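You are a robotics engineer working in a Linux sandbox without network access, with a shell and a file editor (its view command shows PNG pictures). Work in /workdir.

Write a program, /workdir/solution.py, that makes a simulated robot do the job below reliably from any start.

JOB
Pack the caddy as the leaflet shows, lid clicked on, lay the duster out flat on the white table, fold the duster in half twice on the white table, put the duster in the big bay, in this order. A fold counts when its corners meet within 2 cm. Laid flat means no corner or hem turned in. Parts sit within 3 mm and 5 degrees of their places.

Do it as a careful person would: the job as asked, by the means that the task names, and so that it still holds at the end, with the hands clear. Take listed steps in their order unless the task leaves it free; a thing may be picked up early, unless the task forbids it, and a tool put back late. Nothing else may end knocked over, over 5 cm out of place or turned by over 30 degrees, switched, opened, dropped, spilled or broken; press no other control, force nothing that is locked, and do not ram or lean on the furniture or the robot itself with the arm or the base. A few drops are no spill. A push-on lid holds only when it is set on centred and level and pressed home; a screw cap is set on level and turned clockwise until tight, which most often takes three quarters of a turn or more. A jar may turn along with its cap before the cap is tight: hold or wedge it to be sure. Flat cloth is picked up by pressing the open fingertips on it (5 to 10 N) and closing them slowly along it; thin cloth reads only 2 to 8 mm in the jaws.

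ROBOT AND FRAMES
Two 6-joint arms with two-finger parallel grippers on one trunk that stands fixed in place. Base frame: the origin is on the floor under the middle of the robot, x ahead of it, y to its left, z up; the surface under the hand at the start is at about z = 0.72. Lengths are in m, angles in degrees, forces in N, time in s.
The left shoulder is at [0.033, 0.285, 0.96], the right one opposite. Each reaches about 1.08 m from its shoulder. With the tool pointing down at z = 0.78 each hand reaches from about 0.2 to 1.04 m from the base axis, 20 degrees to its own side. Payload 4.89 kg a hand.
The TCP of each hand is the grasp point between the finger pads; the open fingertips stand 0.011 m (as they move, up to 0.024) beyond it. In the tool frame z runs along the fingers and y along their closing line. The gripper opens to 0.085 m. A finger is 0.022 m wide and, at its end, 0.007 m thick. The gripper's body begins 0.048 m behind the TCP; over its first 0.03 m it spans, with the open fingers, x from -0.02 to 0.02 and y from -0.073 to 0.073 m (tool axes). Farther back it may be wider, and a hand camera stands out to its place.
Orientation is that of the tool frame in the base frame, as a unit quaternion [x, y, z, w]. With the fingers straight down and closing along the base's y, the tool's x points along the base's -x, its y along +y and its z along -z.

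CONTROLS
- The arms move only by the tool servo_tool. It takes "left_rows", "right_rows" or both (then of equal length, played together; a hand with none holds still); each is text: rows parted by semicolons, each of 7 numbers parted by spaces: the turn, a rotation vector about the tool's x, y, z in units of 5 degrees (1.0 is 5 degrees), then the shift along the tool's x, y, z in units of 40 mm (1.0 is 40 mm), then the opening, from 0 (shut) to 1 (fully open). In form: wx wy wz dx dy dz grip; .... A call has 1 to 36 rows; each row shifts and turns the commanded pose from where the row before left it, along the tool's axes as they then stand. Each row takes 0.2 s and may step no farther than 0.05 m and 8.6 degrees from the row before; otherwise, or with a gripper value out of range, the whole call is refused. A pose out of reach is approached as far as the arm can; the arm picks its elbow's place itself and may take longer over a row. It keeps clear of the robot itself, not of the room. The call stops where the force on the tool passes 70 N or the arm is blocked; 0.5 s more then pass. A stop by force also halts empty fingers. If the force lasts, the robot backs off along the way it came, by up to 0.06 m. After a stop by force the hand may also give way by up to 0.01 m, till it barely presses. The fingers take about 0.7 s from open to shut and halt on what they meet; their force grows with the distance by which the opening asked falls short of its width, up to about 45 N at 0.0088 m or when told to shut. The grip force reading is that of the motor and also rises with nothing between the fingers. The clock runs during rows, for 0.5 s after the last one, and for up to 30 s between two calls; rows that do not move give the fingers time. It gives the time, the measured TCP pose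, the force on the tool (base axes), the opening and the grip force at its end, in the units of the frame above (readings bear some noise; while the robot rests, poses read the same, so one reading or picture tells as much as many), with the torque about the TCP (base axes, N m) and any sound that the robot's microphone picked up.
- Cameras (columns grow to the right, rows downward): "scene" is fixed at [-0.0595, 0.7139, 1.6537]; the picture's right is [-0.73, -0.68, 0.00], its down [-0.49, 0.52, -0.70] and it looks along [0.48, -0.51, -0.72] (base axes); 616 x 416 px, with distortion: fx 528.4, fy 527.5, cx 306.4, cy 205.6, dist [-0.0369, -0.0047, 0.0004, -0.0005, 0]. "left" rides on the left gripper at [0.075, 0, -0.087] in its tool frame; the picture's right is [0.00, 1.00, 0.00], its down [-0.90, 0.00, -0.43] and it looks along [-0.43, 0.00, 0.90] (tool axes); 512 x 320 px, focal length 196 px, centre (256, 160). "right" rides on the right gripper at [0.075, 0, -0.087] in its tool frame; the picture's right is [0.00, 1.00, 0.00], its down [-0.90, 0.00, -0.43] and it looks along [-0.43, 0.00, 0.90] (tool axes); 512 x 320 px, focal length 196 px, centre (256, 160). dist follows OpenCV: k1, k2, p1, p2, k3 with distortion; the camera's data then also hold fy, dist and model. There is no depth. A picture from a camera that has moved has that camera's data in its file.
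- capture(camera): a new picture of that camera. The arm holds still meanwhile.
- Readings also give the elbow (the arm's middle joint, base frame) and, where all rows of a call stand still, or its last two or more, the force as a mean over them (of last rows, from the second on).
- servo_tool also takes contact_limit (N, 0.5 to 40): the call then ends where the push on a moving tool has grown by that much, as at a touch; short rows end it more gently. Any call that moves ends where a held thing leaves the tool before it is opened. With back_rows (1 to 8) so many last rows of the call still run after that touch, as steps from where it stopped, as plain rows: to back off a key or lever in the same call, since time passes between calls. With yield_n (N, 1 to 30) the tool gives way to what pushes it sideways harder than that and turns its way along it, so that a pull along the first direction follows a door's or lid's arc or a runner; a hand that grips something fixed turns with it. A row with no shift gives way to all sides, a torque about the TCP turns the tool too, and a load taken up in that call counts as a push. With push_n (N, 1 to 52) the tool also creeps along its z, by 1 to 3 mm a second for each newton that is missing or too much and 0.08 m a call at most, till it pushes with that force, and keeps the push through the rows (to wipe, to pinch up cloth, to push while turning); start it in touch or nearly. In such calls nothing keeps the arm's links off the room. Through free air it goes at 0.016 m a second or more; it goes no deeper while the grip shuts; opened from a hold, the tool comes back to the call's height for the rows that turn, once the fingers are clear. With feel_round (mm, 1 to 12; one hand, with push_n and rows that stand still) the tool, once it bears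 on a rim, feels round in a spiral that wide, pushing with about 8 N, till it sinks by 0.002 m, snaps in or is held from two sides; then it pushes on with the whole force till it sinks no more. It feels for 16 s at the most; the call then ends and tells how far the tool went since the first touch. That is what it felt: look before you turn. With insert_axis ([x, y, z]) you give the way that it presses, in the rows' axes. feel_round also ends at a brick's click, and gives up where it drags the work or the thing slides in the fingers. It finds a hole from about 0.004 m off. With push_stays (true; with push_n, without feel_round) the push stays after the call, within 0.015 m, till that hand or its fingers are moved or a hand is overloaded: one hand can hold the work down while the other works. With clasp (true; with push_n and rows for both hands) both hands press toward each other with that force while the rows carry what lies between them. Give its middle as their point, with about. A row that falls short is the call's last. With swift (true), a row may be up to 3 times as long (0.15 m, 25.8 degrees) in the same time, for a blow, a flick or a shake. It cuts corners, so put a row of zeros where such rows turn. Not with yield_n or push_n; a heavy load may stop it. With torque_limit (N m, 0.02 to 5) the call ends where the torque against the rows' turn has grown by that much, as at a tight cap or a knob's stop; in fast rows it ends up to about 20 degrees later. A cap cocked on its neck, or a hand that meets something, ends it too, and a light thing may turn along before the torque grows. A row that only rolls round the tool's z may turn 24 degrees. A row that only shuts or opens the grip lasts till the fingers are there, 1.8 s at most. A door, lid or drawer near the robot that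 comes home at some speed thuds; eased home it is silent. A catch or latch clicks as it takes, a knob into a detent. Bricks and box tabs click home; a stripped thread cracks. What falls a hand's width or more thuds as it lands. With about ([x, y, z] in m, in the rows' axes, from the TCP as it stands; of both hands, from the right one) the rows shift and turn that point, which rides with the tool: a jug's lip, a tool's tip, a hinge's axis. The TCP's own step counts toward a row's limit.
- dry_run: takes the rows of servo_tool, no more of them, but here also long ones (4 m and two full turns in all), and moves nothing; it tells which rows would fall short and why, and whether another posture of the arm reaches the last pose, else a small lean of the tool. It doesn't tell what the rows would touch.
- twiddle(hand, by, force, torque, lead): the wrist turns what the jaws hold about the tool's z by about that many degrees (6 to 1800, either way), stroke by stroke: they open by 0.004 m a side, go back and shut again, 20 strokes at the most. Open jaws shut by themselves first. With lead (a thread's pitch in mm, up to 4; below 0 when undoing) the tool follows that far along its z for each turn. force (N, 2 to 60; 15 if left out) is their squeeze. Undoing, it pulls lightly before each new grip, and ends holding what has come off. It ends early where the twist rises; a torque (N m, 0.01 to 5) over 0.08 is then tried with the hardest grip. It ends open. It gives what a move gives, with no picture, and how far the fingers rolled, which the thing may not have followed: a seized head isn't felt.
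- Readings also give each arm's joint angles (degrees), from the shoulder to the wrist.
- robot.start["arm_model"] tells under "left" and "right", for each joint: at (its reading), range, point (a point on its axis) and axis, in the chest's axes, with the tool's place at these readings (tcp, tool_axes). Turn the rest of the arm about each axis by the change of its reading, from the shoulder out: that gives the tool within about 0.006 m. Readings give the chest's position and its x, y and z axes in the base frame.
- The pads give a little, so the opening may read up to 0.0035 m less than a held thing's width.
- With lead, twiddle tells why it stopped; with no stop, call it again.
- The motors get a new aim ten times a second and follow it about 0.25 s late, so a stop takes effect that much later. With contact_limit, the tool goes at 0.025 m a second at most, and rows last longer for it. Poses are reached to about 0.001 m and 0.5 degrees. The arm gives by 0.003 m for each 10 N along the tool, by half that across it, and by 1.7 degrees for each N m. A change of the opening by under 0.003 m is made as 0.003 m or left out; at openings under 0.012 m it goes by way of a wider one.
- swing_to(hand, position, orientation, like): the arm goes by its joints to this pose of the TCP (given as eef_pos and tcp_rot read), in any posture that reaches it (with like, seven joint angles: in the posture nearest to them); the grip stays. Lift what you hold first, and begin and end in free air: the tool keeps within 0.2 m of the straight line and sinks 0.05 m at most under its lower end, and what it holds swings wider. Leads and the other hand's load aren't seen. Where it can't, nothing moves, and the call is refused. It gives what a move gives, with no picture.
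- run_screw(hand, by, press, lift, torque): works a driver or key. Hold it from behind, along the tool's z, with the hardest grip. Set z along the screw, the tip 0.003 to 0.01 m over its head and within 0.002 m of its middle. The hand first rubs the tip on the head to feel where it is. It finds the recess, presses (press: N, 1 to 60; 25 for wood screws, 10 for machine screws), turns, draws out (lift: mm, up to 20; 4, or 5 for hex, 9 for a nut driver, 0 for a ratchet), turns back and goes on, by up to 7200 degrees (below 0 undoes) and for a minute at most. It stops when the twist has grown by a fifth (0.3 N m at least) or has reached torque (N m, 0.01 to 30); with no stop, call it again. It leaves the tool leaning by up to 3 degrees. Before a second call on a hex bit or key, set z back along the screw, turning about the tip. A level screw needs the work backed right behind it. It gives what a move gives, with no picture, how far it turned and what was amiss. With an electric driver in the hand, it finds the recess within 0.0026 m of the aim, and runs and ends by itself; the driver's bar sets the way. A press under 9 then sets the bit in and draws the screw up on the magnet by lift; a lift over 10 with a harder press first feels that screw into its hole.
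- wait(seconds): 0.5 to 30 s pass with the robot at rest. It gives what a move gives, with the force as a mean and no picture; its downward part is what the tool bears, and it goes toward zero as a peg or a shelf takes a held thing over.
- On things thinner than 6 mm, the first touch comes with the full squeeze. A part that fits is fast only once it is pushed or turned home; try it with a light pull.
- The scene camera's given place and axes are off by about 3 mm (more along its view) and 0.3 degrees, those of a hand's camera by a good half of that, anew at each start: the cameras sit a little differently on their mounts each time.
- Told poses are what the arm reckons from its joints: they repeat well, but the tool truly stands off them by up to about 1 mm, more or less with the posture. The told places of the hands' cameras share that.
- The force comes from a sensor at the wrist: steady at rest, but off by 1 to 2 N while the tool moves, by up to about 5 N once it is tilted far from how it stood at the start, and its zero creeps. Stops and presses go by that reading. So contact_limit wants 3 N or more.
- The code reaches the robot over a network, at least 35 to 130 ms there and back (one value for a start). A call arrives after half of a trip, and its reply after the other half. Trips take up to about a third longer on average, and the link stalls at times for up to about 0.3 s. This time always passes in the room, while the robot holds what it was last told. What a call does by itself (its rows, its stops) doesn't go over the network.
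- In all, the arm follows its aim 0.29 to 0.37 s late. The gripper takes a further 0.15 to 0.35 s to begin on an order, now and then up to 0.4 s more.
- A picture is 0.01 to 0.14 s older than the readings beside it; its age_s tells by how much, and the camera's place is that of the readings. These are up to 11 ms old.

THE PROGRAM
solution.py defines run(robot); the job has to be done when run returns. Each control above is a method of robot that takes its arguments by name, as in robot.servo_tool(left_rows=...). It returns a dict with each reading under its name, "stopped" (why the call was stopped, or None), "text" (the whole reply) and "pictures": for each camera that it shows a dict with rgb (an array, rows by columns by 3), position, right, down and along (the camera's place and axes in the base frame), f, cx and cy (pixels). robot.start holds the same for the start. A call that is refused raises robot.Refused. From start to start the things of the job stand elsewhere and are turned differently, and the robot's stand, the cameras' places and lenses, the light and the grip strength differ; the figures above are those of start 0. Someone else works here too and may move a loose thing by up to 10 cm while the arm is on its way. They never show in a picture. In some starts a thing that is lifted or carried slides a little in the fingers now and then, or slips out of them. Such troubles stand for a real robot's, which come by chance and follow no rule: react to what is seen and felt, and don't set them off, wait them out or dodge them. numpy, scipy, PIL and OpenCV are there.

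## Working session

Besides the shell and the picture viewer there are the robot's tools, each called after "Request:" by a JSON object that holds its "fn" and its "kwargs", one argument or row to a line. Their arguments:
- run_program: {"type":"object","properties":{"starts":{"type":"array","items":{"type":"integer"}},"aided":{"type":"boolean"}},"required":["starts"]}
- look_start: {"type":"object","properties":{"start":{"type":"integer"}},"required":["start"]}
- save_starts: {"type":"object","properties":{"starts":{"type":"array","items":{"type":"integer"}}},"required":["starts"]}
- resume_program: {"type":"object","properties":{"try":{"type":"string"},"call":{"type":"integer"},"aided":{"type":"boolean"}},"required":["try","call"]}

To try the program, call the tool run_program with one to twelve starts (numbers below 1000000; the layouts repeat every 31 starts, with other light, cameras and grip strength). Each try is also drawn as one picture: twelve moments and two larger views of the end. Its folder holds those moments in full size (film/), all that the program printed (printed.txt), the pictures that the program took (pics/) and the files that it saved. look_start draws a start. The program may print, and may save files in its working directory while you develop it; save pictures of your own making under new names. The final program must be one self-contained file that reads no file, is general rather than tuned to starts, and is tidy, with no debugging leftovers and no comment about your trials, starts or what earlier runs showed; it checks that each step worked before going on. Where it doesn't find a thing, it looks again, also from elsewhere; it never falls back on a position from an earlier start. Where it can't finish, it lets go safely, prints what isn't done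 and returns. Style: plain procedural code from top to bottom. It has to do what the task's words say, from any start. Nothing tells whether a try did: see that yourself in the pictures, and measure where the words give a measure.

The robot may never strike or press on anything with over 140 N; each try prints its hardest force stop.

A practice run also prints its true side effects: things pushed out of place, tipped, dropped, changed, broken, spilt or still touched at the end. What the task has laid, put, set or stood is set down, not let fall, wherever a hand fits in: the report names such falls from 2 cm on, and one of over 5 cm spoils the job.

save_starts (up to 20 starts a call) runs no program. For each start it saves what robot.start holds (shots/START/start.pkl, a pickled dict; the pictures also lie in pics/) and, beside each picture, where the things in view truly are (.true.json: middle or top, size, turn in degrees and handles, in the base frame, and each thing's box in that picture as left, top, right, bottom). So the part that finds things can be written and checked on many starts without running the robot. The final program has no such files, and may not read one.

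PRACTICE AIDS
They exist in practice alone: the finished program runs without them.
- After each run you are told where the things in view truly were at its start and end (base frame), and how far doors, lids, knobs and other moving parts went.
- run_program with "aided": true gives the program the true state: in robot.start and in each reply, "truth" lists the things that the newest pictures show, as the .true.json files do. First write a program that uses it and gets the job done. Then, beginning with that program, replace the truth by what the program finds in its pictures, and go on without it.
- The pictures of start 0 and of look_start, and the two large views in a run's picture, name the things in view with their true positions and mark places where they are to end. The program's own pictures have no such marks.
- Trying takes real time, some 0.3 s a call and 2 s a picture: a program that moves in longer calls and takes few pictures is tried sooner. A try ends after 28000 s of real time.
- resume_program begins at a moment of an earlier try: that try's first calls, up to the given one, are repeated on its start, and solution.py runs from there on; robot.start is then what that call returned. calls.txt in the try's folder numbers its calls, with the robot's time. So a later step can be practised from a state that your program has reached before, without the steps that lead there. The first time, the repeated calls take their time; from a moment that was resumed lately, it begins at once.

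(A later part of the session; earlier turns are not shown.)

```bash
cd /workdir && cat src/a_motion.py
```

```text
"""Pack the polishing caddy, then lay out the duster, fold it twice and put it in the big bay."""
import math

import cv2
import numpy as np
from scipy import ndimage
from scipy.optimize import least_squares
from scipy.spatial.transform import Rotation

HANDS = ("left", "right")
SIDE = {"left": 1.0, "right": -1.0}
TABLE_Z = 0.72
FULL_OPEN = 0.085
CAMERA_ON_TOOL = np.array([0.075, 0.0, -0.087])

# What the program knows: the newest readings, what each hand was last told, and what it has seen.
now = {}


class Trouble(Exception):
    """A step that could not be done."""


# ---------------------------------------------------------------- geometry
# A pose is [x, y, z, yaw, lean x, lean y]: the TCP, the turn about the fingers' axis (0: closing
# along the base's y), and the degrees by which the fingers point ahead and to the left of down.

def unit(v):
    v = np.asarray(v, float)
    return v / max(np.linalg.norm(v), 1e-12)


def length(v):
    return float(np.linalg.norm(v))


def heading(v):
    return math.degrees(math.atan2(v[1], v[0]))


def toward(degrees):
    return np.array([math.cos(math.radians(degrees)), math.sin(math.radians(degrees))])


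def leftward(v):
    return np.array([-v[1], v[0]])


def wrap(angle, period=360.0):
    return (angle + period / 2) % period - period / 2


def turn(vector_in_degrees):
    return Rotation.from_rotvec(vector_in_degrees, degrees=True).as_matrix()


def pose(xy, z, yaw=0.0, lean=(0.0, 0.0)):
    return np.array([xy[0], xy[1], z, yaw, lean[0], lean[1]], float)


def raised(p, by):
    return p + [0, 0, by, 0, 0, 0]


def at_height(p, z):
    return raised(p, z - p[2])


def shifted(p, by):
    return p + [by[0], by[1], 0, 0, 0, 0]


def spun(v, degrees):
    v, (c, s) = np.asarray(v, float), toward(degrees)
    return np.stack([c * v[..., 0] - s * v[..., 1], s * v[..., 0] + c * v[..., 1]], -1)


def axes(p):
    return turn([p[5], -p[4], 0]) @ turn([0, 0, p[3]]) @ np.diag([-1.0, 1.0, -1.0])


def pose_from_axes(position, frame, near_yaw):
    z = frame[:, 2]
    lean = unit(z[:2]) * math.degrees(math.atan2(length(z[:2]), -z[2]))
    upright = turn([lean[1], -lean[0], 0]).T @ frame
    return pose(position, position[2], near_yaw + wrap(heading(-upright[:, 0]) - near_yaw), lean)


def tip_length(width):
    """How far the fingertips stand beyond the TCP at an opening; they swing on an arc."""
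    return math.sqrt(0.057 ** 2 - (width / 2 - 0.006) ** 2) - 0.0327


def tips_pose(xy, z, yaw, lean, gap):
    """The pose that puts the lowest edge of the fingertips at height z over xy."""
    p = pose(xy, z, yaw, lean)
    frame = axes(p)
    p[:3] -= frame[:, 2] * tip_length(gap)
    return raised(p, 0.011 * abs(frame[2, 0]) + (gap / 2 + 0.007) * abs(frame[2, 1]))


def arm_stretch(hand, p):
    """For a pose: how far the wrist is from the shoulder, and the angle of the last joint."""
    frame = axes(p)
    wrist = p[:3] - 0.242 * frame[:, 2] - now["shoulder"][hand]
    offset = math.degrees(math.asin(min(1.0, 0.134 / length(wrist[:2]))))
    ahead = toward(heading(wrist) + SIDE[hand] * offset)
    across = np.append(leftward(ahead), 0.0)
    link = unit(np.cross(frame[:, 2], across))
    inner = wrist - 0.1 * link
    roll = math.degrees(math.atan2(-link @ frame[:, 1], -link @ frame[:, 0]))
    rough = p[3] - heading(ahead)
    return math.hypot(inner[:2] @ ahead, inner[2]), rough + wrap(roll - rough)


def reachable(hand, p):
    stretch, roll = arm_stretch(hand, p)
    return 0.165 < stretch < 0.805 and abs(roll) < 168


def outward(hand, p):
    return unit(p[:2] - now["shoulder"][hand][:2])


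def leaned_to_reach(hand, p):
    """The pose, with the fingers pointing away from the shoulder or toward it as far as is needed to reach it."""
    way = outward(hand, p) * (1 if arm_stretch(hand, p)[0] > 0.5 else -1)
    for extra in range(0, 46, 3):
        leaned = np.concatenate([p[:4], p[4:] + extra * way])
        if 0.16 < arm_stretch(hand, leaned)[0] < 0.8:
            break
    return leaned


def level_poses(hand, xy, z, yaw, gap, lean=(0.0, 0.0), stroke=(0.0, 0.0), most=35):
    """The poses that have both fingertips level over xy and stay in reach through a stroke, the most upright first."""
    for extra in sorted(range(-most, most + 1, 5), key=abs):
        p = tips_pose(xy, z, yaw, np.array(lean) + toward(yaw) * extra, gap)
        if reachable(hand, p) and reachable(hand, shifted(p, stroke)):
            yield p


def level_pose(*arguments):
    return next(level_poses(*arguments), None)


def rest_pose(hand):
    return pose([0.45, 0.45 if hand == "left" else -0.57], 1.08)


# ---------------------------------------------------------------- moving

def note(reply):
    now.update({key: value for key, value in reply.items() if key != "pictures"})
    now["clicks"] += sum(sound in line for line in reply.get("text", "").splitlines() if line.startswith("heard")
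                         for sound in ("snap", "click"))
    return reply


def where(hand):
    frame = Rotation.from_quat(now[hand + "_tcp_rot"]).as_matrix()
    return pose_from_axes(np.array(now[hand + "_eef_pos"]), frame, now["yaw"][hand])


def tips(hand):
    p = where(hand)
    return p[:3] + axes(p)[:, 2] * tip_length(width(hand))


def width(hand):
    return now[hand + "_grip_width"]


def force(hand):
    return np.array(now[hand + "_force"])


def row_text(a, b, opening):
    frame = axes(a)
    spin = Rotation.from_matrix(frame.T @ axes(b)).as_rotvec(degrees=True) / 5
    shift = frame.T @ (b[:3] - a[:3]) / 0.04
    return " ".join("%.5f" % v for v in (*spin, *shift, min(1.0, max(0.0, opening / FULL_OPEN))))


def play(robot, paths, **options):
    """Play, for each hand, a list of (pose, opening), one a row. Gives why it stopped, or None."""
    count = len(next(iter(paths.values())))
    last = {hand: where(hand) for hand in paths}
    for first in range(0, count, 36):
        rows = {}
        for hand, path in paths.items():
            texts = []
            for p, opening in path[first:first + 36]:
                texts.append(row_text(last[hand], p, opening))
                last[hand], now["opening"][hand] = p, opening
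            rows[hand + "_rows"] = ";".join(texts)
        reply = note(robot.servo_tool(**rows, **options))
        for hand in paths:
            now["yaw"][hand] = (now["yaw"][hand] + last[hand][3]) / 2
            now["yaw"][hand] = where(hand)[3]
        if reply["stopped"]:
            return reply["stopped"]
    return None


def move(robot, routes, speed=0.22, rest=0, opening=None, **options):
    """Move the hands together through their lists of poses, with a soft start and end."""
    routes = {hand: np.vstack([where(hand), route]) for hand, route in routes.items()}
    cost = np.zeros(len(next(iter(routes.values()))) - 1)
    for route in routes.values():
        legs = np.diff(route, axis=0)
        turning = np.abs(legs[:, 3]) + np.linalg.norm(legs[:, 4:], axis=1)
        cost = np.maximum(cost, np.maximum(np.linalg.norm(legs[:, :3], axis=1) / (0.2 * speed), turning / 8.3))
    marks = np.concatenate([[0.0], np.cumsum(cost + 1e-6)])
    strides = np.ones(max(1, math.ceil(marks[-1])))
    if marks[-1] > 2:
        strides = np.concatenate([[0.5], strides[1:], [0.5]])
    times = np.cumsum(np.concatenate([strides, np.zeros(rest)])) / strides.sum() * marks[-1]
    paths = {}
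    for hand, route in routes.items():
        gap = now["opening"][hand] if opening is None else opening
        paths[hand] = [(p, gap) for p in np.stack([np.interp(times, marks, c) for c in route.T], 1)]
    return play(robot, paths, **options)


def miss(hand, p):
    """How far the hand is from a pose, with 1 degree counted as 1 mm."""
    error = where(hand) - p
    return max(length(error[:3]), length(error[3:]) / 1000)


def go(robot, routes, **options):
    """Move through free air and make sure that the hands got there."""
    stopped = move(robot, routes, **options)
    ends = {hand: np.atleast_2d(route)[-1] for hand, route in routes.items()}
    if not stopped and any(miss(hand, end) > 0.006 for hand, end in ends.items()):
        stopped = move(robot, ends, **{**options, "rest": 1})
    if stopped or any(miss(hand, end) > 0.008 for hand, end in ends.items()):
        raise Trouble("the arm did not get where it was sent" + (" (%s)" % stopped if stopped else ""))


def set_jaws(robot, hands, opening, rows=1, **options):
    paths = {}
    for hand in hands:
        gaps = np.linspace(min(width(hand), FULL_OPEN), opening, rows + 1)[1:]
        paths[hand] = [(where(hand), gap) for gap in gaps]
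    return play(robot, paths, **options)


def begin(robot):
    now.clear()
    now.update({"clicks": 0, "places": {}, "feet": {}, "in holder": {"brush", "stick"}, "packed": [], "jaws off": 0.0})
    note(robot.start)
    now["mount"] = {hand: np.zeros(6) for hand in HANDS}
    now["yaw"] = {hand: 0.0 for hand in HANDS}
    now["opening"] = {hand: FULL_OPEN for hand in HANDS}
    chest = np.array(robot.start["chest position"])
    now["shoulder"] = {hand: chest + [0.06, 0.42 * SIDE[hand], 0.0] for hand in HANDS}
```

```bash
cd /workdir && sed -n 1,420p src/f_duster.py
```

```text
# ---------------------------------------------------------------- handling cloth
# A grip is where to pinch: "at" is where the jaws meet, "out" the way they close along and "gap" their opening.
# In a scoop the inner finger stands still at that place and the outer one brings the cloth to it.
# A lay takes one grip a hand, lifts the cloth till it hangs and draws it down onto the table again.

def run_up(grip):
    """From where the jaws meet to where their middle is while they are open."""
    return grip["out"] * grip["gap"] / 2 * grip["scoop"]


def lay_poses(lay, middle, z, share=1.0, placing=False):
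    """The hands' poses with the held cloth about `middle`, turned by a share of the lay's spin."""
    poses = {}
    for hand, offset in lay["offsets"].items():
        offset = spun(offset, lay["spin"] * share)
        lean = -unit(offset) * lay["apart"] - lay["way"] * lay["tip"] * placing
        spot = (middle + offset, z, lay["poses"][hand][3] + lay["spin"] * share)
        stroke = spun(lay["grips"][hand]["out"], lay["spin"]) * lay["stroke"] / 2
        poses[hand] = level_pose(hand, *spot, 0.0, lean, stroke) if placing else leaned_to_reach(hand, tips_pose(*spot, lean, 0.0))
    return poses


def span_of(lay):
    return 2 * max(map(length, lay["offsets"].values()))


def with_span(lay, span):
    return dict(lay, offsets={hand: unit(offset) * span / 2 for hand, offset in lay["offsets"].items()})


def lay_stations(lay):
    """The stations of a lay: up and over to where the cloth hangs, then down to the goal."""
    goal = lay["goal"] - [0.0, max(0.0, span_of(lay) - 0.25) / 2 * abs(lay["way"][0])]
    top, start = lay["floor"] + lay["hang"] + 0.025, goal - lay["way"] * lay["run"]
    up = [lay_poses(lay, lay["middle"], top - 0.2 * lay["hang"], 0.0)]
    up += [lay_poses(lay, lay["middle"] + (start - lay["middle"]) * share, top, share) for share in (0.34, 0.67, 1.0)]
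    down = [lay_poses(lay, (start + goal) / 2, (top + lay["floor"] + 0.02) / 2)]
    down += [lay_poses(lay, goal + lay["way"] * ahead, lay["floor"] + z, 1.0, True) for ahead, z in lay["landing"]]
    return up, down


def has_room(p, grip):
    return clearance(*gripper_balls(shifted(p, run_up(grip)), grip["gap"] + 0.016), []) > 0.006


def plan_lay(grips, lead, way, goal, hang, **details):
    """Plan a lay after which the cloth's direction `lead` points along `way`. Gives None where the arms cannot do it."""
    middle = np.mean([grip["at"] for grip in grips.values()], axis=0)
    offsets = {hand: grip["at"] - middle for hand, grip in grips.items()}
    lay = {"grips": grips, "middle": middle, "offsets": offsets, "way": way, "goal": goal, "spin": wrap(heading(way) - heading(lead)),
           "hang": hang, "run": hang + 0.06, "floor": TABLE_Z, "apart": 0.0, "tip": 0.0, "stroke": STROKE, "landing": LANDING,
           "poses": {}, "cost": 0.0, **details}
    if len(grips) == 2:
        line = wrap(heading(offsets["left"]) - 90)
        if abs(line) > 110 or abs(line + lay["spin"]) > 80:
            return None
        lay["apart"], lay["cost"] = float(np.clip((0.22 - span_of(lay)) * 150, 0, 15)), abs(line) / 90
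    for hand, grip in grips.items():
        options = []
        for yaw in wrap(heading(grip["out"]) - 90, 180) + np.array([-180, 0, 180]):
            start = level_pose(hand, grip["at"], TABLE_Z + 0.007, yaw, grip["gap"], -unit(offsets[hand]) * lay["apart"], run_up(grip))
            end = None if start is None else lay_poses(dict(lay, poses={hand: start}, offsets={hand: offsets[hand]}), goal, lay["floor"], placing=True)[hand]
            if end is not None and toward(yaw) @ offsets[hand] <= max(0.0, span_of(lay) - 0.2) and has_room(start, grip):
                options.append((max(abs(yaw), abs(end[3])) / 180 + (length(start[4:]) + length(end[4:])) / 40, start))
        if not options:
            return None
        cost, lay["poses"][hand] = min(options, key=lambda option: option[0])
        lay["cost"] += cost
    while not all(reachable(hand, p) for hand, p in lay_poses(lay, goal - way * lay["run"], lay["floor"] + hang + 0.025).items()):
        lay["run"], lay["cost"] = lay["run"] - 0.02, lay["cost"] + 0.1
        if lay["run"] < 0.8 * hang:
            return None
    return lay


def routes_of(stations):
    return {hand: [station[hand] for station in stations] for hand in stations[0]}


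def approach(poses):
    """The stations that bring the hands over these poses; an idle hand goes to rest."""
    return [{hand: leaned_to_reach(hand, at_height(where(hand), max(0.92, where(hand)[2]))) for hand in HANDS},
            {hand: leaned_to_reach(hand, at_height(poses[hand], 0.92)) if hand in poses else rest_pose(hand) for hand in HANDS},
            {hand: raised(poses[hand], 0.05) if hand in poses else rest_pose(hand) for hand in HANDS}]


def arms_can(robot, lay):
    """Ask the robot whether its arms get through all the stations of a lay."""
    up, down = lay_stations(lay)
    if any(p is None for station in down for p in station.values()):
        return False
    rows = {}
    for hand in HANDS:
        route = [station.get(hand, rest_pose(hand)) for station in approach(lay["poses"]) + [lay["poses"]] + up + down]
        route = [where(hand)] + [p for a, b in zip(route, route[1:]) for p in (a, (a + b) / 2)] + route[-1:]
        rows[hand + "_rows"] = ";".join(row_text(a, b, 0.04) for a, b in zip(route, route[1:]))
    try:
        return "fall short" not in robot.dry_run(**rows)["text"]
    except robot.Refused:
        return False


def first_possible(robot, lays):
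    lays = sorted((lay for lay in lays if lay), key=lambda lay: lay["cost"])
    return next((lay for lay in lays[:14] if arms_can(robot, lay)), None)


def pinch(robot, hand, p, grip):
    """Press the open fingertips on the cloth and close them slowly. Tells whether cloth is between them."""
    start = shifted(p, run_up(grip))
    go(robot, {hand: [raised(start, 0.012), start]}, opening=grip["gap"], speed=0.15)
    closing = [(start + (p - start) * share, grip["gap"] * (1 - share)) for share in np.arange(1, PINCH_ROWS + 1) / PINCH_ROWS]
    play(robot, {hand: [(start, grip["gap"])] * 4 + closing}, push_n=grip.get("push", PINCH_PUSH))
    move(robot, {hand: raised(where(hand), 0.006)}, opening=0.0, rest=1)
    log("PINCH", hand, grip["gap"], grip.get("push", PINCH_PUSH), width(hand))  # dev
    return grip.get("least", 0.0013) < width(hand) < grip.get("most", 1.0)


def take_grips(robot, lay):
    """Pinch with one hand after the other. Gives the lay as the hands then stand."""
    now["opening"].update({hand: grip["gap"] for hand, grip in lay["grips"].items()})
    go(robot, routes_of(approach(lay["poses"])))
    places = {}
    for hand, grip in lay["grips"].items():
        for more in (0.0, 0.008, 0.016):
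            inward = -grip["out"] * 1.4 * more * grip["scoop"]
            if more and width(hand) > 0.0005:
                smooth(robot, hand, grip["out"] * grip["scoop"], grip["gap"])
            if more:
                go(robot, {hand: raised(where(hand), 0.015)}, opening=grip["gap"] + more, rest=2)
            if pinch(robot, hand, shifted(lay["poses"][hand], inward), dict(grip, gap=grip["gap"] + more)):
                places[hand] = grip["at"] + inward
                break
        else:
            raise Trouble("the pinch did not take")
    middle = np.mean(list(places.values()), axis=0)
    return dict(lay, middle=middle, offsets={hand: place - middle for hand, place in places.items()})


def carry_out(robot, lay, stretch=False):
    """Do a lay up to where the cloth lies on the table, still held. With `stretch` the hands first part till it is taut."""
    lay = take_grips(robot, lay)
    lay = with_span(lay, max(0.0, span_of(lay) - lay.get("slack", SLACK)))
    up, down = lay_stations(lay)
    go(robot, routes_of(up), speed=0.18)
    now["duster"] = now["spot"]
    if stretch:
        middle = (tips("left") + tips("right")) / 2
        move(robot, lay_poses(with_span(lay, 0.41), middle[:2], middle[2]), speed=0.012, contact_limit=3)
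        log("SPAN", span_of(lay), length((tips("left") - tips("right"))[:2]))  # dev
        stretched = lay_stations(with_span(lay, length((tips("left") - tips("right"))[:2]) - 0.012))
        if all(p is not None for station in stretched[1] for p in station.values()):
            up, down = stretched
    go(robot, up[-1], rest=3)
    if min(width(hand) for hand in lay["grips"]) < 0.0005 or any(p is None for station in down for p in station.values()):
        raise Trouble("the duster slipped")
    go(robot, routes_of(down[:2]), speed=0.14)
    go(robot, routes_of(down[2:]), speed=0.03, rest=1)


def smooth(robot, hand, out, stroke):
    """Press the shut fingertips down and open them: the inner one pins the cloth and the outer one strokes it outward."""
    p = where(hand)
    path = [(p, 0.0)] * 3
    for gap in np.linspace(0.0, stroke, 9)[1:]:
        path.append((p + np.append(np.append(out * gap / 2, 0.0) + axes(p)[:, 2] * (tip_length(0.0) - tip_length(gap)), [0, 0, 0]), gap))
    play(robot, {hand: path + path[-1:]}, push_n=SPREAD_PUSH)


def smooth_out(robot, lay):
    """Let go of a lay by smoothing out the pleats that the pinches made."""
    for hand, grip in lay["grips"].items():
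        smooth(robot, hand, spun(grip["out"], lay["spin"]), lay["stroke"])
    move(robot, {hand: leaned_to_reach(hand, raised(where(hand), 0.04)) for hand in lay["grips"]})


def iron(robot, edge, out):
    """Smooth the cloth outward up to where its edge should be. Tells whether a hand could get there."""
    options = []
    for hand in HANDS:
        for yaw in wrap(heading(out) - 90, 180) + np.array([-180, 0, 180]):
            p = level_pose(hand, edge - out * 0.078, TABLE_Z + 0.006, yaw, 0.0, (0.0, 0.0), out * 0.042)
            if p is not None and clearance(*gripper_balls(shifted(p, out * 0.042), FULL_OPEN), []) > 0.006:
                options.append((abs(yaw) / 180 + length(p[4:]) / 10 - SIDE[hand] * (p[1] + 0.1), hand, p))
    if not options:
        return False
    _, hand, p = min(options, key=lambda option: option[0])
    now["opening"][hand] = 0.0
    go(robot, routes_of(approach({hand: p})))
    move(robot, {hand: p}, speed=0.08)
    smooth(robot, hand, out, 0.084)
    move(robot, {hand: leaned_to_reach(hand, raised(where(hand), 0.04))})
    return True


def slip_off(robot, lay):
    """Open the jaws a little and draw them off a fold, forward and up."""
    set_jaws(robot, lay["grips"], 0.02)
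    move(robot, {hand: [raised(shifted(where(hand), lay["way"] * ahead), up) for ahead, up in ((0.016, 0.012), (0.025, 0.07))]
                 for hand in lay["grips"]}, speed=0.08)


def drop_everything(robot):
    """Put down whatever cloth is held, where it hangs, and lift the hands."""
    holding = [hand for hand in HANDS if 0.0005 < width(hand) and now["opening"][hand] < 0.001]
    if holding:
        middle = np.mean([tips(hand)[:2] for hand in holding], axis=0)
        over = {hand: leaned_to_reach(hand, shifted(where(hand), now["spot"] - middle)) for hand in holding}
        move(robot, {hand: [p, raised(p, min(0.0, TABLE_Z + 0.03 - tips(hand)[2]))] for hand, p in over.items()}, speed=0.15)
    set_jaws(robot, HANDS, 0.05, 2)
    move(robot, {hand: at_height(where(hand), max(0.86, where(hand)[2])) for hand in HANDS})


# ---------------------------------------------------------------- laying the duster out

def overhead(robot, spot, height=0.5, yaw=0.0):
    routes = {"left": rest_pose("left"), "right": viewpoint("right", spot, height, yaw)}
    go(robot, {hand: [leaned_to_reach(hand, at_height(where(hand), max(where(hand)[2], 0.92))), p] for hand, p in routes.items()},
       opening=FULL_OPEN, rest=1)
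    return snap(robot, "right")


def find_work_spot(robot):
    """Note the middle of a clear stretch of the white table, as near to both arms as can be."""
    caddy = now["places"]["caddy"][:2]
    grid = make_grid(caddy + [-0.45, -1.0], caddy + [0.55, -0.13], 0.005)
    clear = np.zeros(grid["shape"], bool)
    for ahead in (-0.08, 0.16):
        colour, seen = from_above(overhead(robot, caddy + [ahead, -0.46]), grid, TABLE_Z)
        white = (np.abs(depth_and_hue(colour)[0]) < 0.13) & (colour.mean(-1) > 0.45)
        clear |= seen & (white | ndimage.binary_dilation(yellowness(colour) > 0.5, iterations=3))
    clear = ndimage.binary_fill_holes(clear) & ~ndimage.binary_opening(~clear, iterations=2)
    now["heap"] = None
    for room in ((84, 88), (80, 80), (72, 72)):
        spots = grid_places(grid)[ndimage.minimum_filter(clear, room, mode="constant")]
        if len(spots):
            now["spot"] = now["duster"] = spots[np.argmin(np.linalg.norm(spots - [0.47, 0.1], axis=1))]
            log("SPOT", now["spot"], now["spot"] - TRUTH.get("white table", {"top": [0, 0]})["top"][:2], room)  # dev
            return
    raise Trouble("there is no room on the table for the duster")


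def shows_whole(view, outline):
    rim = with_height(outline + 0.008 * np.array([unit(point) for point in outline - outline.mean(0)]), CLOTH_Z)
    return sample(view["free"], project(view, rim)).min() > 0.99


def look_at_duster(robot, yaw=0.0):
    """The duster's outline, seen whole from above if that can be had."""
    outline = None
    for height in (0.49, 0.52, 0.6):
        view = overhead(robot, now["duster"], height, yaw)
        outline = duster_outline([view], now["duster"], 0.45)
        if outline is not None:
            now["duster"] = (outline.min(0) + outline.max(0)) / 2
            if shows_whole(view, outline):
                break
    if outline is None:
        raise Trouble("the duster is not to be seen")
    return outline


def corner_doubt(corner):
    """Near 0 for a clean corner of the duster; larger where it looks more like the end of a fold."""
    return abs(corner["angle"] - 90) / 20 + corner["blunt"] / 0.004 + corner["crooked"] / 0.002


def edge_grip(outline, near, out, gap):
    """A grip with its outer finger just on the cloth, where a line through `near` along `out` leaves it."""
    band = outline[(np.abs((outline - near) @ leftward(out)) < 0.0015) & (np.abs((outline - near) @ out) < 0.07)]
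    edge = near if len(band) == 0 else near + out * ((band - near) @ out).max()
    return {"at": edge - out * (CORNER_INSET + gap), "out": out, "gap": gap, "scoop": True}


def hem_ends(outline, corner, way):
    """From a corner, the point of the outline that is farthest along one of its hems, and how good a line the two make."""
    walk = outline[(corner["index"] + way * np.arange(min(480, len(outline) * 2 // 3))) % len(outline)]
    along = fit_line(walk[4:max(60, int(1000 * corner["hems"][way < 0]))])[1]
    forward, inward = (walk - corner["point"]) @ along, (walk - corner["point"]) @ leftward(along) * way
    worth = np.where(np.hypot(forward, inward) < DUSTER_SIDE + 0.012, forward - np.abs(inward), -1.0)
    worth += 0.5 * np.minimum.accumulate(np.minimum(0.0, inward + 0.01 + 0.08 * forward))
    best = int(np.argmax(worth))
    return walk[best], float(worth[best])


def opening_lays(outline):
    """Two-handed lays by a corner and a point as far as can be along one of its hems."""
    lays, corners = [], outline_corners(outline)
    for corner in corners:
        for side in (1, -1):
            end, worth = hem_ends(outline, corner, side)
            along, whole = unit(end - corner["point"]), worth > 0.28
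            lead = -side * leftward(along)
            if not whole and any(other["angle"] < 110 and length(other["point"] - end) < 0.03 for other in corners):
                end = end - along * 0.03
            cost = corner_doubt(corner) + (DUSTER_SIDE - worth) / 0.05
            cost += 2.5 * all(any(length(point - held) < 0.08 for held in now["held"]) for point in (end, corner["point"]))
            if length(end - corner["point"]) < 0.17 or cost > 11:
                continue
            for dearer, skew in enumerate((SKEW, 0)):
                outs = [spun(lead, -side * skew), spun(lead, side * skew * whole)]
                ends = [point + inward * 0.018 * (out @ lead > 0.9) for point, inward, out in zip((corner["point"], end), (along, -along), outs)]
                grips = [edge_grip(outline, point, out, PINCH_GAP) for point, out in zip(ends, outs)]
                for left, right in (grips, grips[::-1]):
                    ahead = -leftward(unit(left["at"] - right["at"]))
                    way = np.array([math.copysign(1.0, ahead @ lead), 0.0])
                    lay = plan_lay({"left": left, "right": right}, ahead * way[0], way, now["spot"] + way * 0.125, 0.31, run=0.36)
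                    if lay:
                        lays.append(dict(lay, cost=lay["cost"] / 3 + cost + 1.5 * dearer, note=(corner_doubt(corner), worth, skew)))
    return lays


def dragging_lays(outline):
    """One-handed lays that draw the duster out by a corner, so that the corner opposite trails free."""
    lays, way = [], np.array([0.0, -1.0])
    for corner in outline_corners(outline):
        grip = edge_grip(outline, corner["point"], corner["out"], PINCH_GAP)
        for twist in (0, 60, -60, 120, -120):
            lay = plan_lay({"right": grip}, spun(corner["out"], twist), way, now["spot"] + way * 0.24, 0.42, run=0.45)
            if lay:
                jutting = length(corner["point"] - outline.mean(0))
                lays.append(dict(lay, cost=lay["cost"] / 2 + corner_doubt(corner) - jutting / 0.05 + abs(twist) / 60, note=(corner_doubt(corner), twist)))
    return lays


def is_flat(sheet, leeway=1.0):
    return (np.abs(sheet["sides"] - DUSTER_SIDE).max() < 0.012 * leeway and sheet["corner gaps"].max() < 0.01 * leeway
            and sheet["hem gaps"].max() < 0.007 * leeway and 1 - sheet["area"] / DUSTER_SIDE ** 2 < 0.05 * leeway)


def iron_corners(robot, sheet):
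    for corner, gap in zip(sheet["corners"], sheet["corner gaps"]):
        if gap > 0.007:
            log("IRON", corner, gap)  # dev
            iron(robot, corner, unit(corner - sheet["middle"]))


def lay_out_flat(robot):
    """Lay the duster again and again till it is flat; the longer it gets no better, the more freely the grips are chosen."""
    chance, best, stalled, last, now["held"] = np.random.default_rng(0), 0.0, 0, None, []
    for count in range(ROUNDS):
        outline = look_at_duster(robot)
        sheet = fit_sheet(outline)
        log("SHEET", last, sheet["area"] / DUSTER_SIDE ** 2, sheet["sides"], sheet["corner gaps"], sheet["hem gaps"])  # dev
        if is_flat(sheet, 1.0 if count < ROUNDS - 3 else 2.0):
            return sheet
        try:
            if last != "iron" and is_flat(dict(sheet, **{"corner gaps": sheet["corner gaps"] / 2}), 2.0) and sheet["corner gaps"].max() > 0.007:
                last = "iron"
                iron_corners(robot, sheet)
                continue
            stalled = 0 if sheet["area"] > min(best + 0.004, 0.08) else stalled + 1
            best = max(best - 0.002, sheet["area"])
            dearer = 20 if last == "drag" else 8 - min(stalled, 2)
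            lays = opening_lays(outline) + [dict(lay, cost=lay["cost"] + dearer) for lay in dragging_lays(outline)]
            lay = first_possible(robot, [dict(lay, cost=lay["cost"] + chance.uniform(0, min(stalled, 4))) for lay in lays])
            if lay is None:
                raise Trouble("the duster is out of reach")
            log_lay(lay)  # dev
            last = "drag" if len(lay["grips"]) == 1 else "lay"
            carry_out(robot, lay, stretch=last == "lay" and sheet["area"] < 0.8 * DUSTER_SIDE ** 2)
            now["held"] = [tips(hand)[:2] for hand in lay["grips"]]
            smooth_out(robot, lay)
        except Trouble as trouble:
            log("TROUBLE", trouble)  # dev
            drop_everything(robot)
    raise Trouble("the duster would not lie flat")


# ---------------------------------------------------------------- folding

def measure_sheet(robot):
    """The sheet as seen from two opposite sides, which cancels the error in how the camera sits."""
    first, second = [fit_sheet(look_at_duster(robot, yaw)) for yaw in (-90.0, 90.0)]
    order = min((np.roll(np.arange(4), k) for k in range(4)), key=lambda order: length(first["corners"] - second["corners"][order]))
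    sheet = dict(first, corners=(first["corners"] + second["corners"][order]) / 2, sides=(first["sides"] + second["sides"][order]) / 2)
    log("SHEET2", sheet["area"] / DUSTER_SIDE ** 2, sheet["sides"], sheet["corner gaps"], sheet["hem gaps"], second["middle"] - first["middle"], sheet["corners"])  # dev
    return sheet


def folding_lays(sheet, ways, gap):
    """Lays that take the middle line across the sheet's length, so that its two halves hang together."""
    middles = (sheet["corners"] + np.roll(sheet["corners"], -1, axis=0)) / 2
    lays = []
    for i in np.flatnonzero(sheet["sides"] > sheet["sides"].max() - 0.05):
        line = unit(middles[i] - middles[i - 2])
        ends = {"left": middles[i] - line * FOLD_INSET, "right": middles[i - 2] + line * (FOLD_INSET + 0.004)}
        grips = {hand: {"at": at, "out": leftward(line), "gap": gap, "scoop": False, "push": FOLD_PUSH, "most": 0.0055} for hand, at in ends.items()}
        for preference, way in enumerate(ways):
            for lead in (leftward(line), -leftward(line)):
                lay = plan_lay(grips, lead, toward(way), now["spot"] + toward(way) * 0.06, DUSTER_SIDE / 2 - gap / 2 + 0.01,
                               tip=FOLD_TIP, landing=((-0.012, 0.016), (0.0, 0.008)), stroke=0.0, slack=0.004)
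                if lay:
                    lays.append(dict(lay, cost=lay["cost"] + preference / 2, note=(way,)))
    return lays


def fold_in_half(robot, sheet, ways, gap):
    lay = first_possible(robot, folding_lays(sheet, ways, gap))
    if lay is None:
        raise Trouble("the duster's middle line is out of reach")
    log_lay(lay)  # dev
    carry_out(robot, lay)
    slip_off(robot, lay)
    now["spine"] = lay["way"]
    return measure_sheet(robot)


# ---------------------------------------------------------------- into the bay

def put_in_bay(robot, sheet):
    """Take the folded duster by its last fold and draw it down into the bay."""
    caddy = now["places"]["caddy"]
    middles = (sheet["corners"] + np.roll(sheet["corners"], -1, axis=0)) / 2
    i = int(np.argmax(middles @ now["spine"]))
    out = -leftward(unit(sheet["corners"][i - 3] - sheet["corners"][i]))
    grip = {"at": middles[i] - out * BAY_BITE, "out": out, "gap": BAY_BITE + 0.014, "scoop": True}
    ways = [toward(caddy[2] - 90), toward(caddy[2] + 90)]
```

```bash
cd /workdir && sed -n 420,440p src/f_duster.py; cat src/b_pictures.py src/e_duster_look.py
```

```text
    ways = [toward(caddy[2] - 90), toward(caddy[2] + 90)]
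    lays = [plan_lay({"left": grip}, out, way, in_base(caddy, BAY_MIDDLE) + way * 0.063, 0.2, run=0.24, floor=0.725,
                     tip=BAY_TIP, landing=((-0.012, 0.018), (0.0, 0.008)), stroke=0.0, note=(0,)) for way in ways]
    lay = first_possible(robot, lays)
    if lay is None:
        raise Trouble("the folded duster is out of reach")
    log_lay(lay)  # dev
    carry_out(robot, lay)
    set_jaws(robot, ["left"], 0.022)
    move(robot, {"left": raised(where("left"), 0.1)}, speed=0.08)
    look_over(robot, in_base(caddy, BAY_MIDDLE), 0.42)


# ---------------------------------------------------------------- pictures

def snap(robot, hand):
    """A picture from a hand's camera, with the hand's pose and a mask of what its gripper leaves free."""
    view = dict(robot.capture(camera=hand)["pictures"][hand])
    view["hand"], view["pose"], view["width"] = hand, where(hand), width(hand)
    view = remounted(view, now["mount"][hand])
    view["free"] = gripper_free(view)
    view["colour"] = balanced(view)
    return view


def remounted(view, error):
    """The view from a camera that sits off by this shift (m) and turn (degrees) in its own axes."""
    frame = np.stack([view["right"], view["down"], view["along"]], 1).astype(float)
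    right, down, along = (frame @ turn(error[3:])).T
    return dict(view, position=view["position"] + frame @ error[:3], right=right, down=down, along=along)


def gripper_free(view):
    """Where in a hand's picture the gripper itself is not."""
    rows, columns = view["rgb"].shape[:2]
    half = view["width"] / 2
    reach = tip_length(view["width"])
    hidden = np.zeros((rows, columns), np.uint8)
    frame, tcp = axes(view["pose"]), view["pose"][:3]
    pad = [(x, y, z) for x in (-0.014, 0.014) for y in (half - 0.002, half + 0.011) for z in (reach + 0.003, -0.02)]
    link = [(x, y, z) for x in (-0.016, 0.018) for y, z in ((half - 0.003, reach - 0.03), (half + 0.022, reach - 0.026),
                                                           (0.075, -0.06), (0.012, -0.055))]
    body = [(x, y, z) for x in (-0.03, 0.022) for y in (0.0, 0.045) for z in (-0.046, -0.06)]
    for part in (pad, link, body):
        for side in (-1, 1):
            points = project(view, tcp + (np.array(part) * [1, side, 1]) @ frame.T)
            cv2.fillConvexPoly(hidden, cv2.convexHull(np.round(points).astype(np.int32)), 1)
    return hidden == 0


def balanced(view):
    """The picture's colours, scaled so that the white table reads about (1, 1, 1)."""
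    rgb = view["rgb"].astype(np.float32)
    pixels = rgb[view["free"]][::7]
    red, green, blue = pixels.T
    total = red + green + blue + 1
    pale = (np.abs((red - blue) / total - 0.04) < 0.085) & (np.abs((2 * green - red - blue) / total) < 0.05) & (blue > 70)
    if pale.mean() > 0.1:
        now["white", view["hand"]] = np.median(pixels[pale], axis=0)
    return rgb / now.get(("white", view["hand"]), np.float32([195, 183, 170]))


def project(view, points):
    """The pixels (column, row) at which points of the base frame show."""
    d = np.asarray(points, float) - view["position"]
    depth = np.maximum(d @ view["along"], 1e-3)
    return np.stack([view["f"] * (d @ view["right"]) / depth + view["cx"] - 0.5,
                     view["f"] * (d @ view["down"]) / depth + view["cy"] - 0.5], -1)


def on_level(view, pixels, z):
    """The points at height z that show at these pixels."""
    pixels = np.asarray(pixels, float)
    rays = (view["along"] + (pixels[..., :1] + 0.5 - view["cx"]) / view["f"] * view["right"]
            + (pixels[..., 1:] + 0.5 - view["cy"]) / view["f"] * view["down"])
    return view["position"] + rays * (z - view["position"][2]) / np.minimum(rays[..., 2:], -1e-3)


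def make_grid(low, high, cell):
    """A map of the table: rows run along x and columns along y."""
    shape = np.ceil((np.array(high[:2]) - low[:2]) / cell).astype(int)
    return {"low": np.array(low[:2], float), "cell": cell, "shape": tuple(shape)}


def grid_places(grid, cells=None):
    cells = np.moveaxis(np.indices(grid["shape"]), 0, -1) if cells is None else np.asarray(cells, float)
    return grid["low"] + cells * grid["cell"]


def grid_sample(grid, values, places, outside=0.0):
    cells = (np.asarray(places, float)[..., :2] - grid["low"]) / grid["cell"]
    return ndimage.map_coordinates(values.astype(np.float32), np.moveaxis(np.atleast_2d(cells), -1, 0),
                                   order=1, cval=outside)


def with_height(places, z):
    places = np.asarray(places, float)[..., :2]
    return np.concatenate([places, np.full(places.shape[:-1] + (1,), z)], -1)


def from_above(view, grid, z):
    """A picture redrawn on a map at height z, and the cells that it really shows."""
    pixels = project(view, with_height(grid_places(grid), z)).astype(np.float32)
    colour = cv2.remap(view["colour"], pixels[..., 0], pixels[..., 1], cv2.INTER_LINEAR)
    seen = cv2.remap(view["free"].astype(np.float32), pixels[..., 0], pixels[..., 1], cv2.INTER_LINEAR) > 0.999
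    return colour, seen


def viewpoint(hand, target, height, yaw=0.0, slant=0.0):
    """A pose from which the camera, this high over the target, has it in the picture's clear upper part."""
    ahead = toward(yaw)
    for back in np.arange(0.0, 0.5, 0.03):
        away = unit(np.array(target[:2]) - now["shoulder"][hand][:2])
        camera = np.append(target[:2] - ahead * height * math.tan(math.radians(slant)) - away * back, TABLE_Z + height)
        sight = np.array(target[:2]) - camera[:2]
        p = pose(camera, 0.0, yaw, unit(sight) * math.degrees(math.atan2(length(sight), height)) - 10 * ahead)
        p[:3] = camera - axes(p) @ CAMERA_ON_TOOL
        if arm_stretch(hand, p)[0] < 0.8:
            break
    return p


# ---------------------------------------------------------------- seeing the duster

DUSTER_SIDE = 0.33
CLOTH_Z = TABLE_Z + 0.002


def yellowness(colour):
    """About 0 on the table and 1 on the duster."""
    red, green, blue = np.moveaxis(colour, -1, 0)
    depth = (green - blue) / (green + blue + 0.05)
    hue = (red - green) / np.maximum(red - blue, 0.02)
    return np.clip(depth / 0.6, 0, 1) * np.clip((0.5 - hue) / 0.1, 0, 1)


def duster_outline(views, middle, half=0.36, z=CLOTH_Z, enough=0.4):
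    """The duster's outline on the table as points 1 mm apart, anticlockwise; None if it does not show."""
    grid = make_grid(middle - half, middle + half, 0.001)
    least, seen = np.ones(grid["shape"], np.float32), np.zeros(grid["shape"], bool)
    for view in views:
        colour, shown = from_above(view, grid, z)
        least = np.where(shown, np.minimum(least, yellowness(colour)), least)
        seen |= shown
    mask = (cv2.GaussianBlur(least * seen, (0, 0), 1.0) > enough).astype(np.uint8)
    contours = cv2.findContours(mask, cv2.RETR_EXTERNAL, cv2.CHAIN_APPROX_NONE)[0]
    if not contours or max(map(cv2.contourArea, contours)) < 5000:
        return None
    contour = max(contours, key=cv2.contourArea)
    points = ndimage.gaussian_filter1d(grid_places(grid, contour[:, 0, ::-1]), 1.5, axis=0, mode="wrap")
    points = points if signed_area(points) > 0 else points[::-1]
    closed = np.vstack([points, points[:1]])
    run = np.concatenate([[0], np.cumsum(np.linalg.norm(np.diff(closed, axis=0), axis=1))])
    return np.stack([np.interp(np.arange(0, run[-1], 0.001), run, c) for c in closed.T], 1)


def signed_area(points):
    following = np.roll(points, -1, axis=0)
    return 0.5 * float(np.sum(points[:, 0] * following[:, 1] - points[:, 1] * following[:, 0]))


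def fit_line(points):
    """A line's middle, its direction from the first point to the last, and the worst misfit."""
    middle = points.mean(0)
    direction = np.linalg.svd(points - middle, full_matrices=False)[2][0]
    direction = direction * np.sign(direction @ (points[-1] - points[0]))
    return middle, direction, float(np.abs((points - middle) @ leftward(direction)).max())


def crossing(a, along_a, b, along_b):
    return a + along_a * ((b - a) @ leftward(along_b)) / (along_a @ leftward(along_b))


def outline_corners(outline):
    """The outline's points that jut out, each with its angle, its bluntness and its two hems."""
    count = len(outline)
    before, after = np.roll(outline, 16, axis=0) - outline, np.roll(outline, -16, axis=0) - outline
    angles = np.degrees(np.arctan2(after[:, 0] * before[:, 1] - after[:, 1] * before[:, 0], (after * before).sum(1))) % 360
    corners = []
    for i in np.flatnonzero((angles == ndimage.minimum_filter1d(angles, 25, mode="wrap")) & (angles < 150)):
        sides = [outline[(i + way * np.arange(min(320, count // 2))) % count] for way in (1, -1)]
        lines = [fit_line(side[4:28]) for side in sides]
        angle = (heading(lines[1][1]) - heading(lines[0][1])) % 360
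        if not 15 < angle < 160:
            continue
        tip = crossing(*lines[0][:2], *lines[1][:2])
        hems = [next((n for n in range(20, len(side), 5) if fit_line(side[4:n])[2] > 0.0025), len(side)) / 1000 for side in sides]
        corners.append({"index": i, "point": outline[i], "tip": tip, "angle": angle, "out": -unit(lines[0][1] + lines[1][1]),
                        "blunt": float(np.linalg.norm(outline - tip, axis=1).min()), "crooked": max(lines[0][2], lines[1][2]),
                        "hems": hems, "ways": [lines[0][1], lines[1][1]]})
    return corners


def fit_sheet(outline):
    """The four-sided figure that the outline follows, and how far the cloth falls short of it."""
    box = cv2.boxPoints(cv2.minAreaRect(outline.astype(np.float32))).astype(float)
    corners = box if signed_area(box) > 0 else box[::-1]
    for band in (0.03, 0.012, 0.006):
        lines = []
        for a, b in zip(corners, np.roll(corners, -1, axis=0)):
            along, across = (outline - a) @ unit(b - a) / length(b - a), (outline - a) @ leftward(unit(b - a))
            near = (along > 0.1) & (along < 0.9) & (np.abs(across) < band)
            lines.append(fit_line(outline[near][np.argsort(along[near])])[:2] if near.sum() > 30 else (a, unit(b - a)))
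        fitted = np.array([crossing(*lines[i - 1], *lines[i]) for i in range(4)])
        if np.abs(fitted - corners).max() < 0.04:
            corners = fitted
    following = np.roll(corners, -1, axis=0)
    hems = [a + np.linspace(0.15, 0.85, 30)[:, None] * (b - a) for a, b in zip(corners, following)]
    return {"corners": corners, "middle": corners.mean(0), "sides": np.linalg.norm(following - corners, axis=1),
            "area": signed_area(outline), "outline": outline,
            "corner gaps": np.array([np.linalg.norm(outline - c, axis=1).min() for c in corners]),
            "hem gaps": np.array([np.linalg.norm(outline[:, None] - hem, axis=2).min(0).max() for hem in hems])}
```

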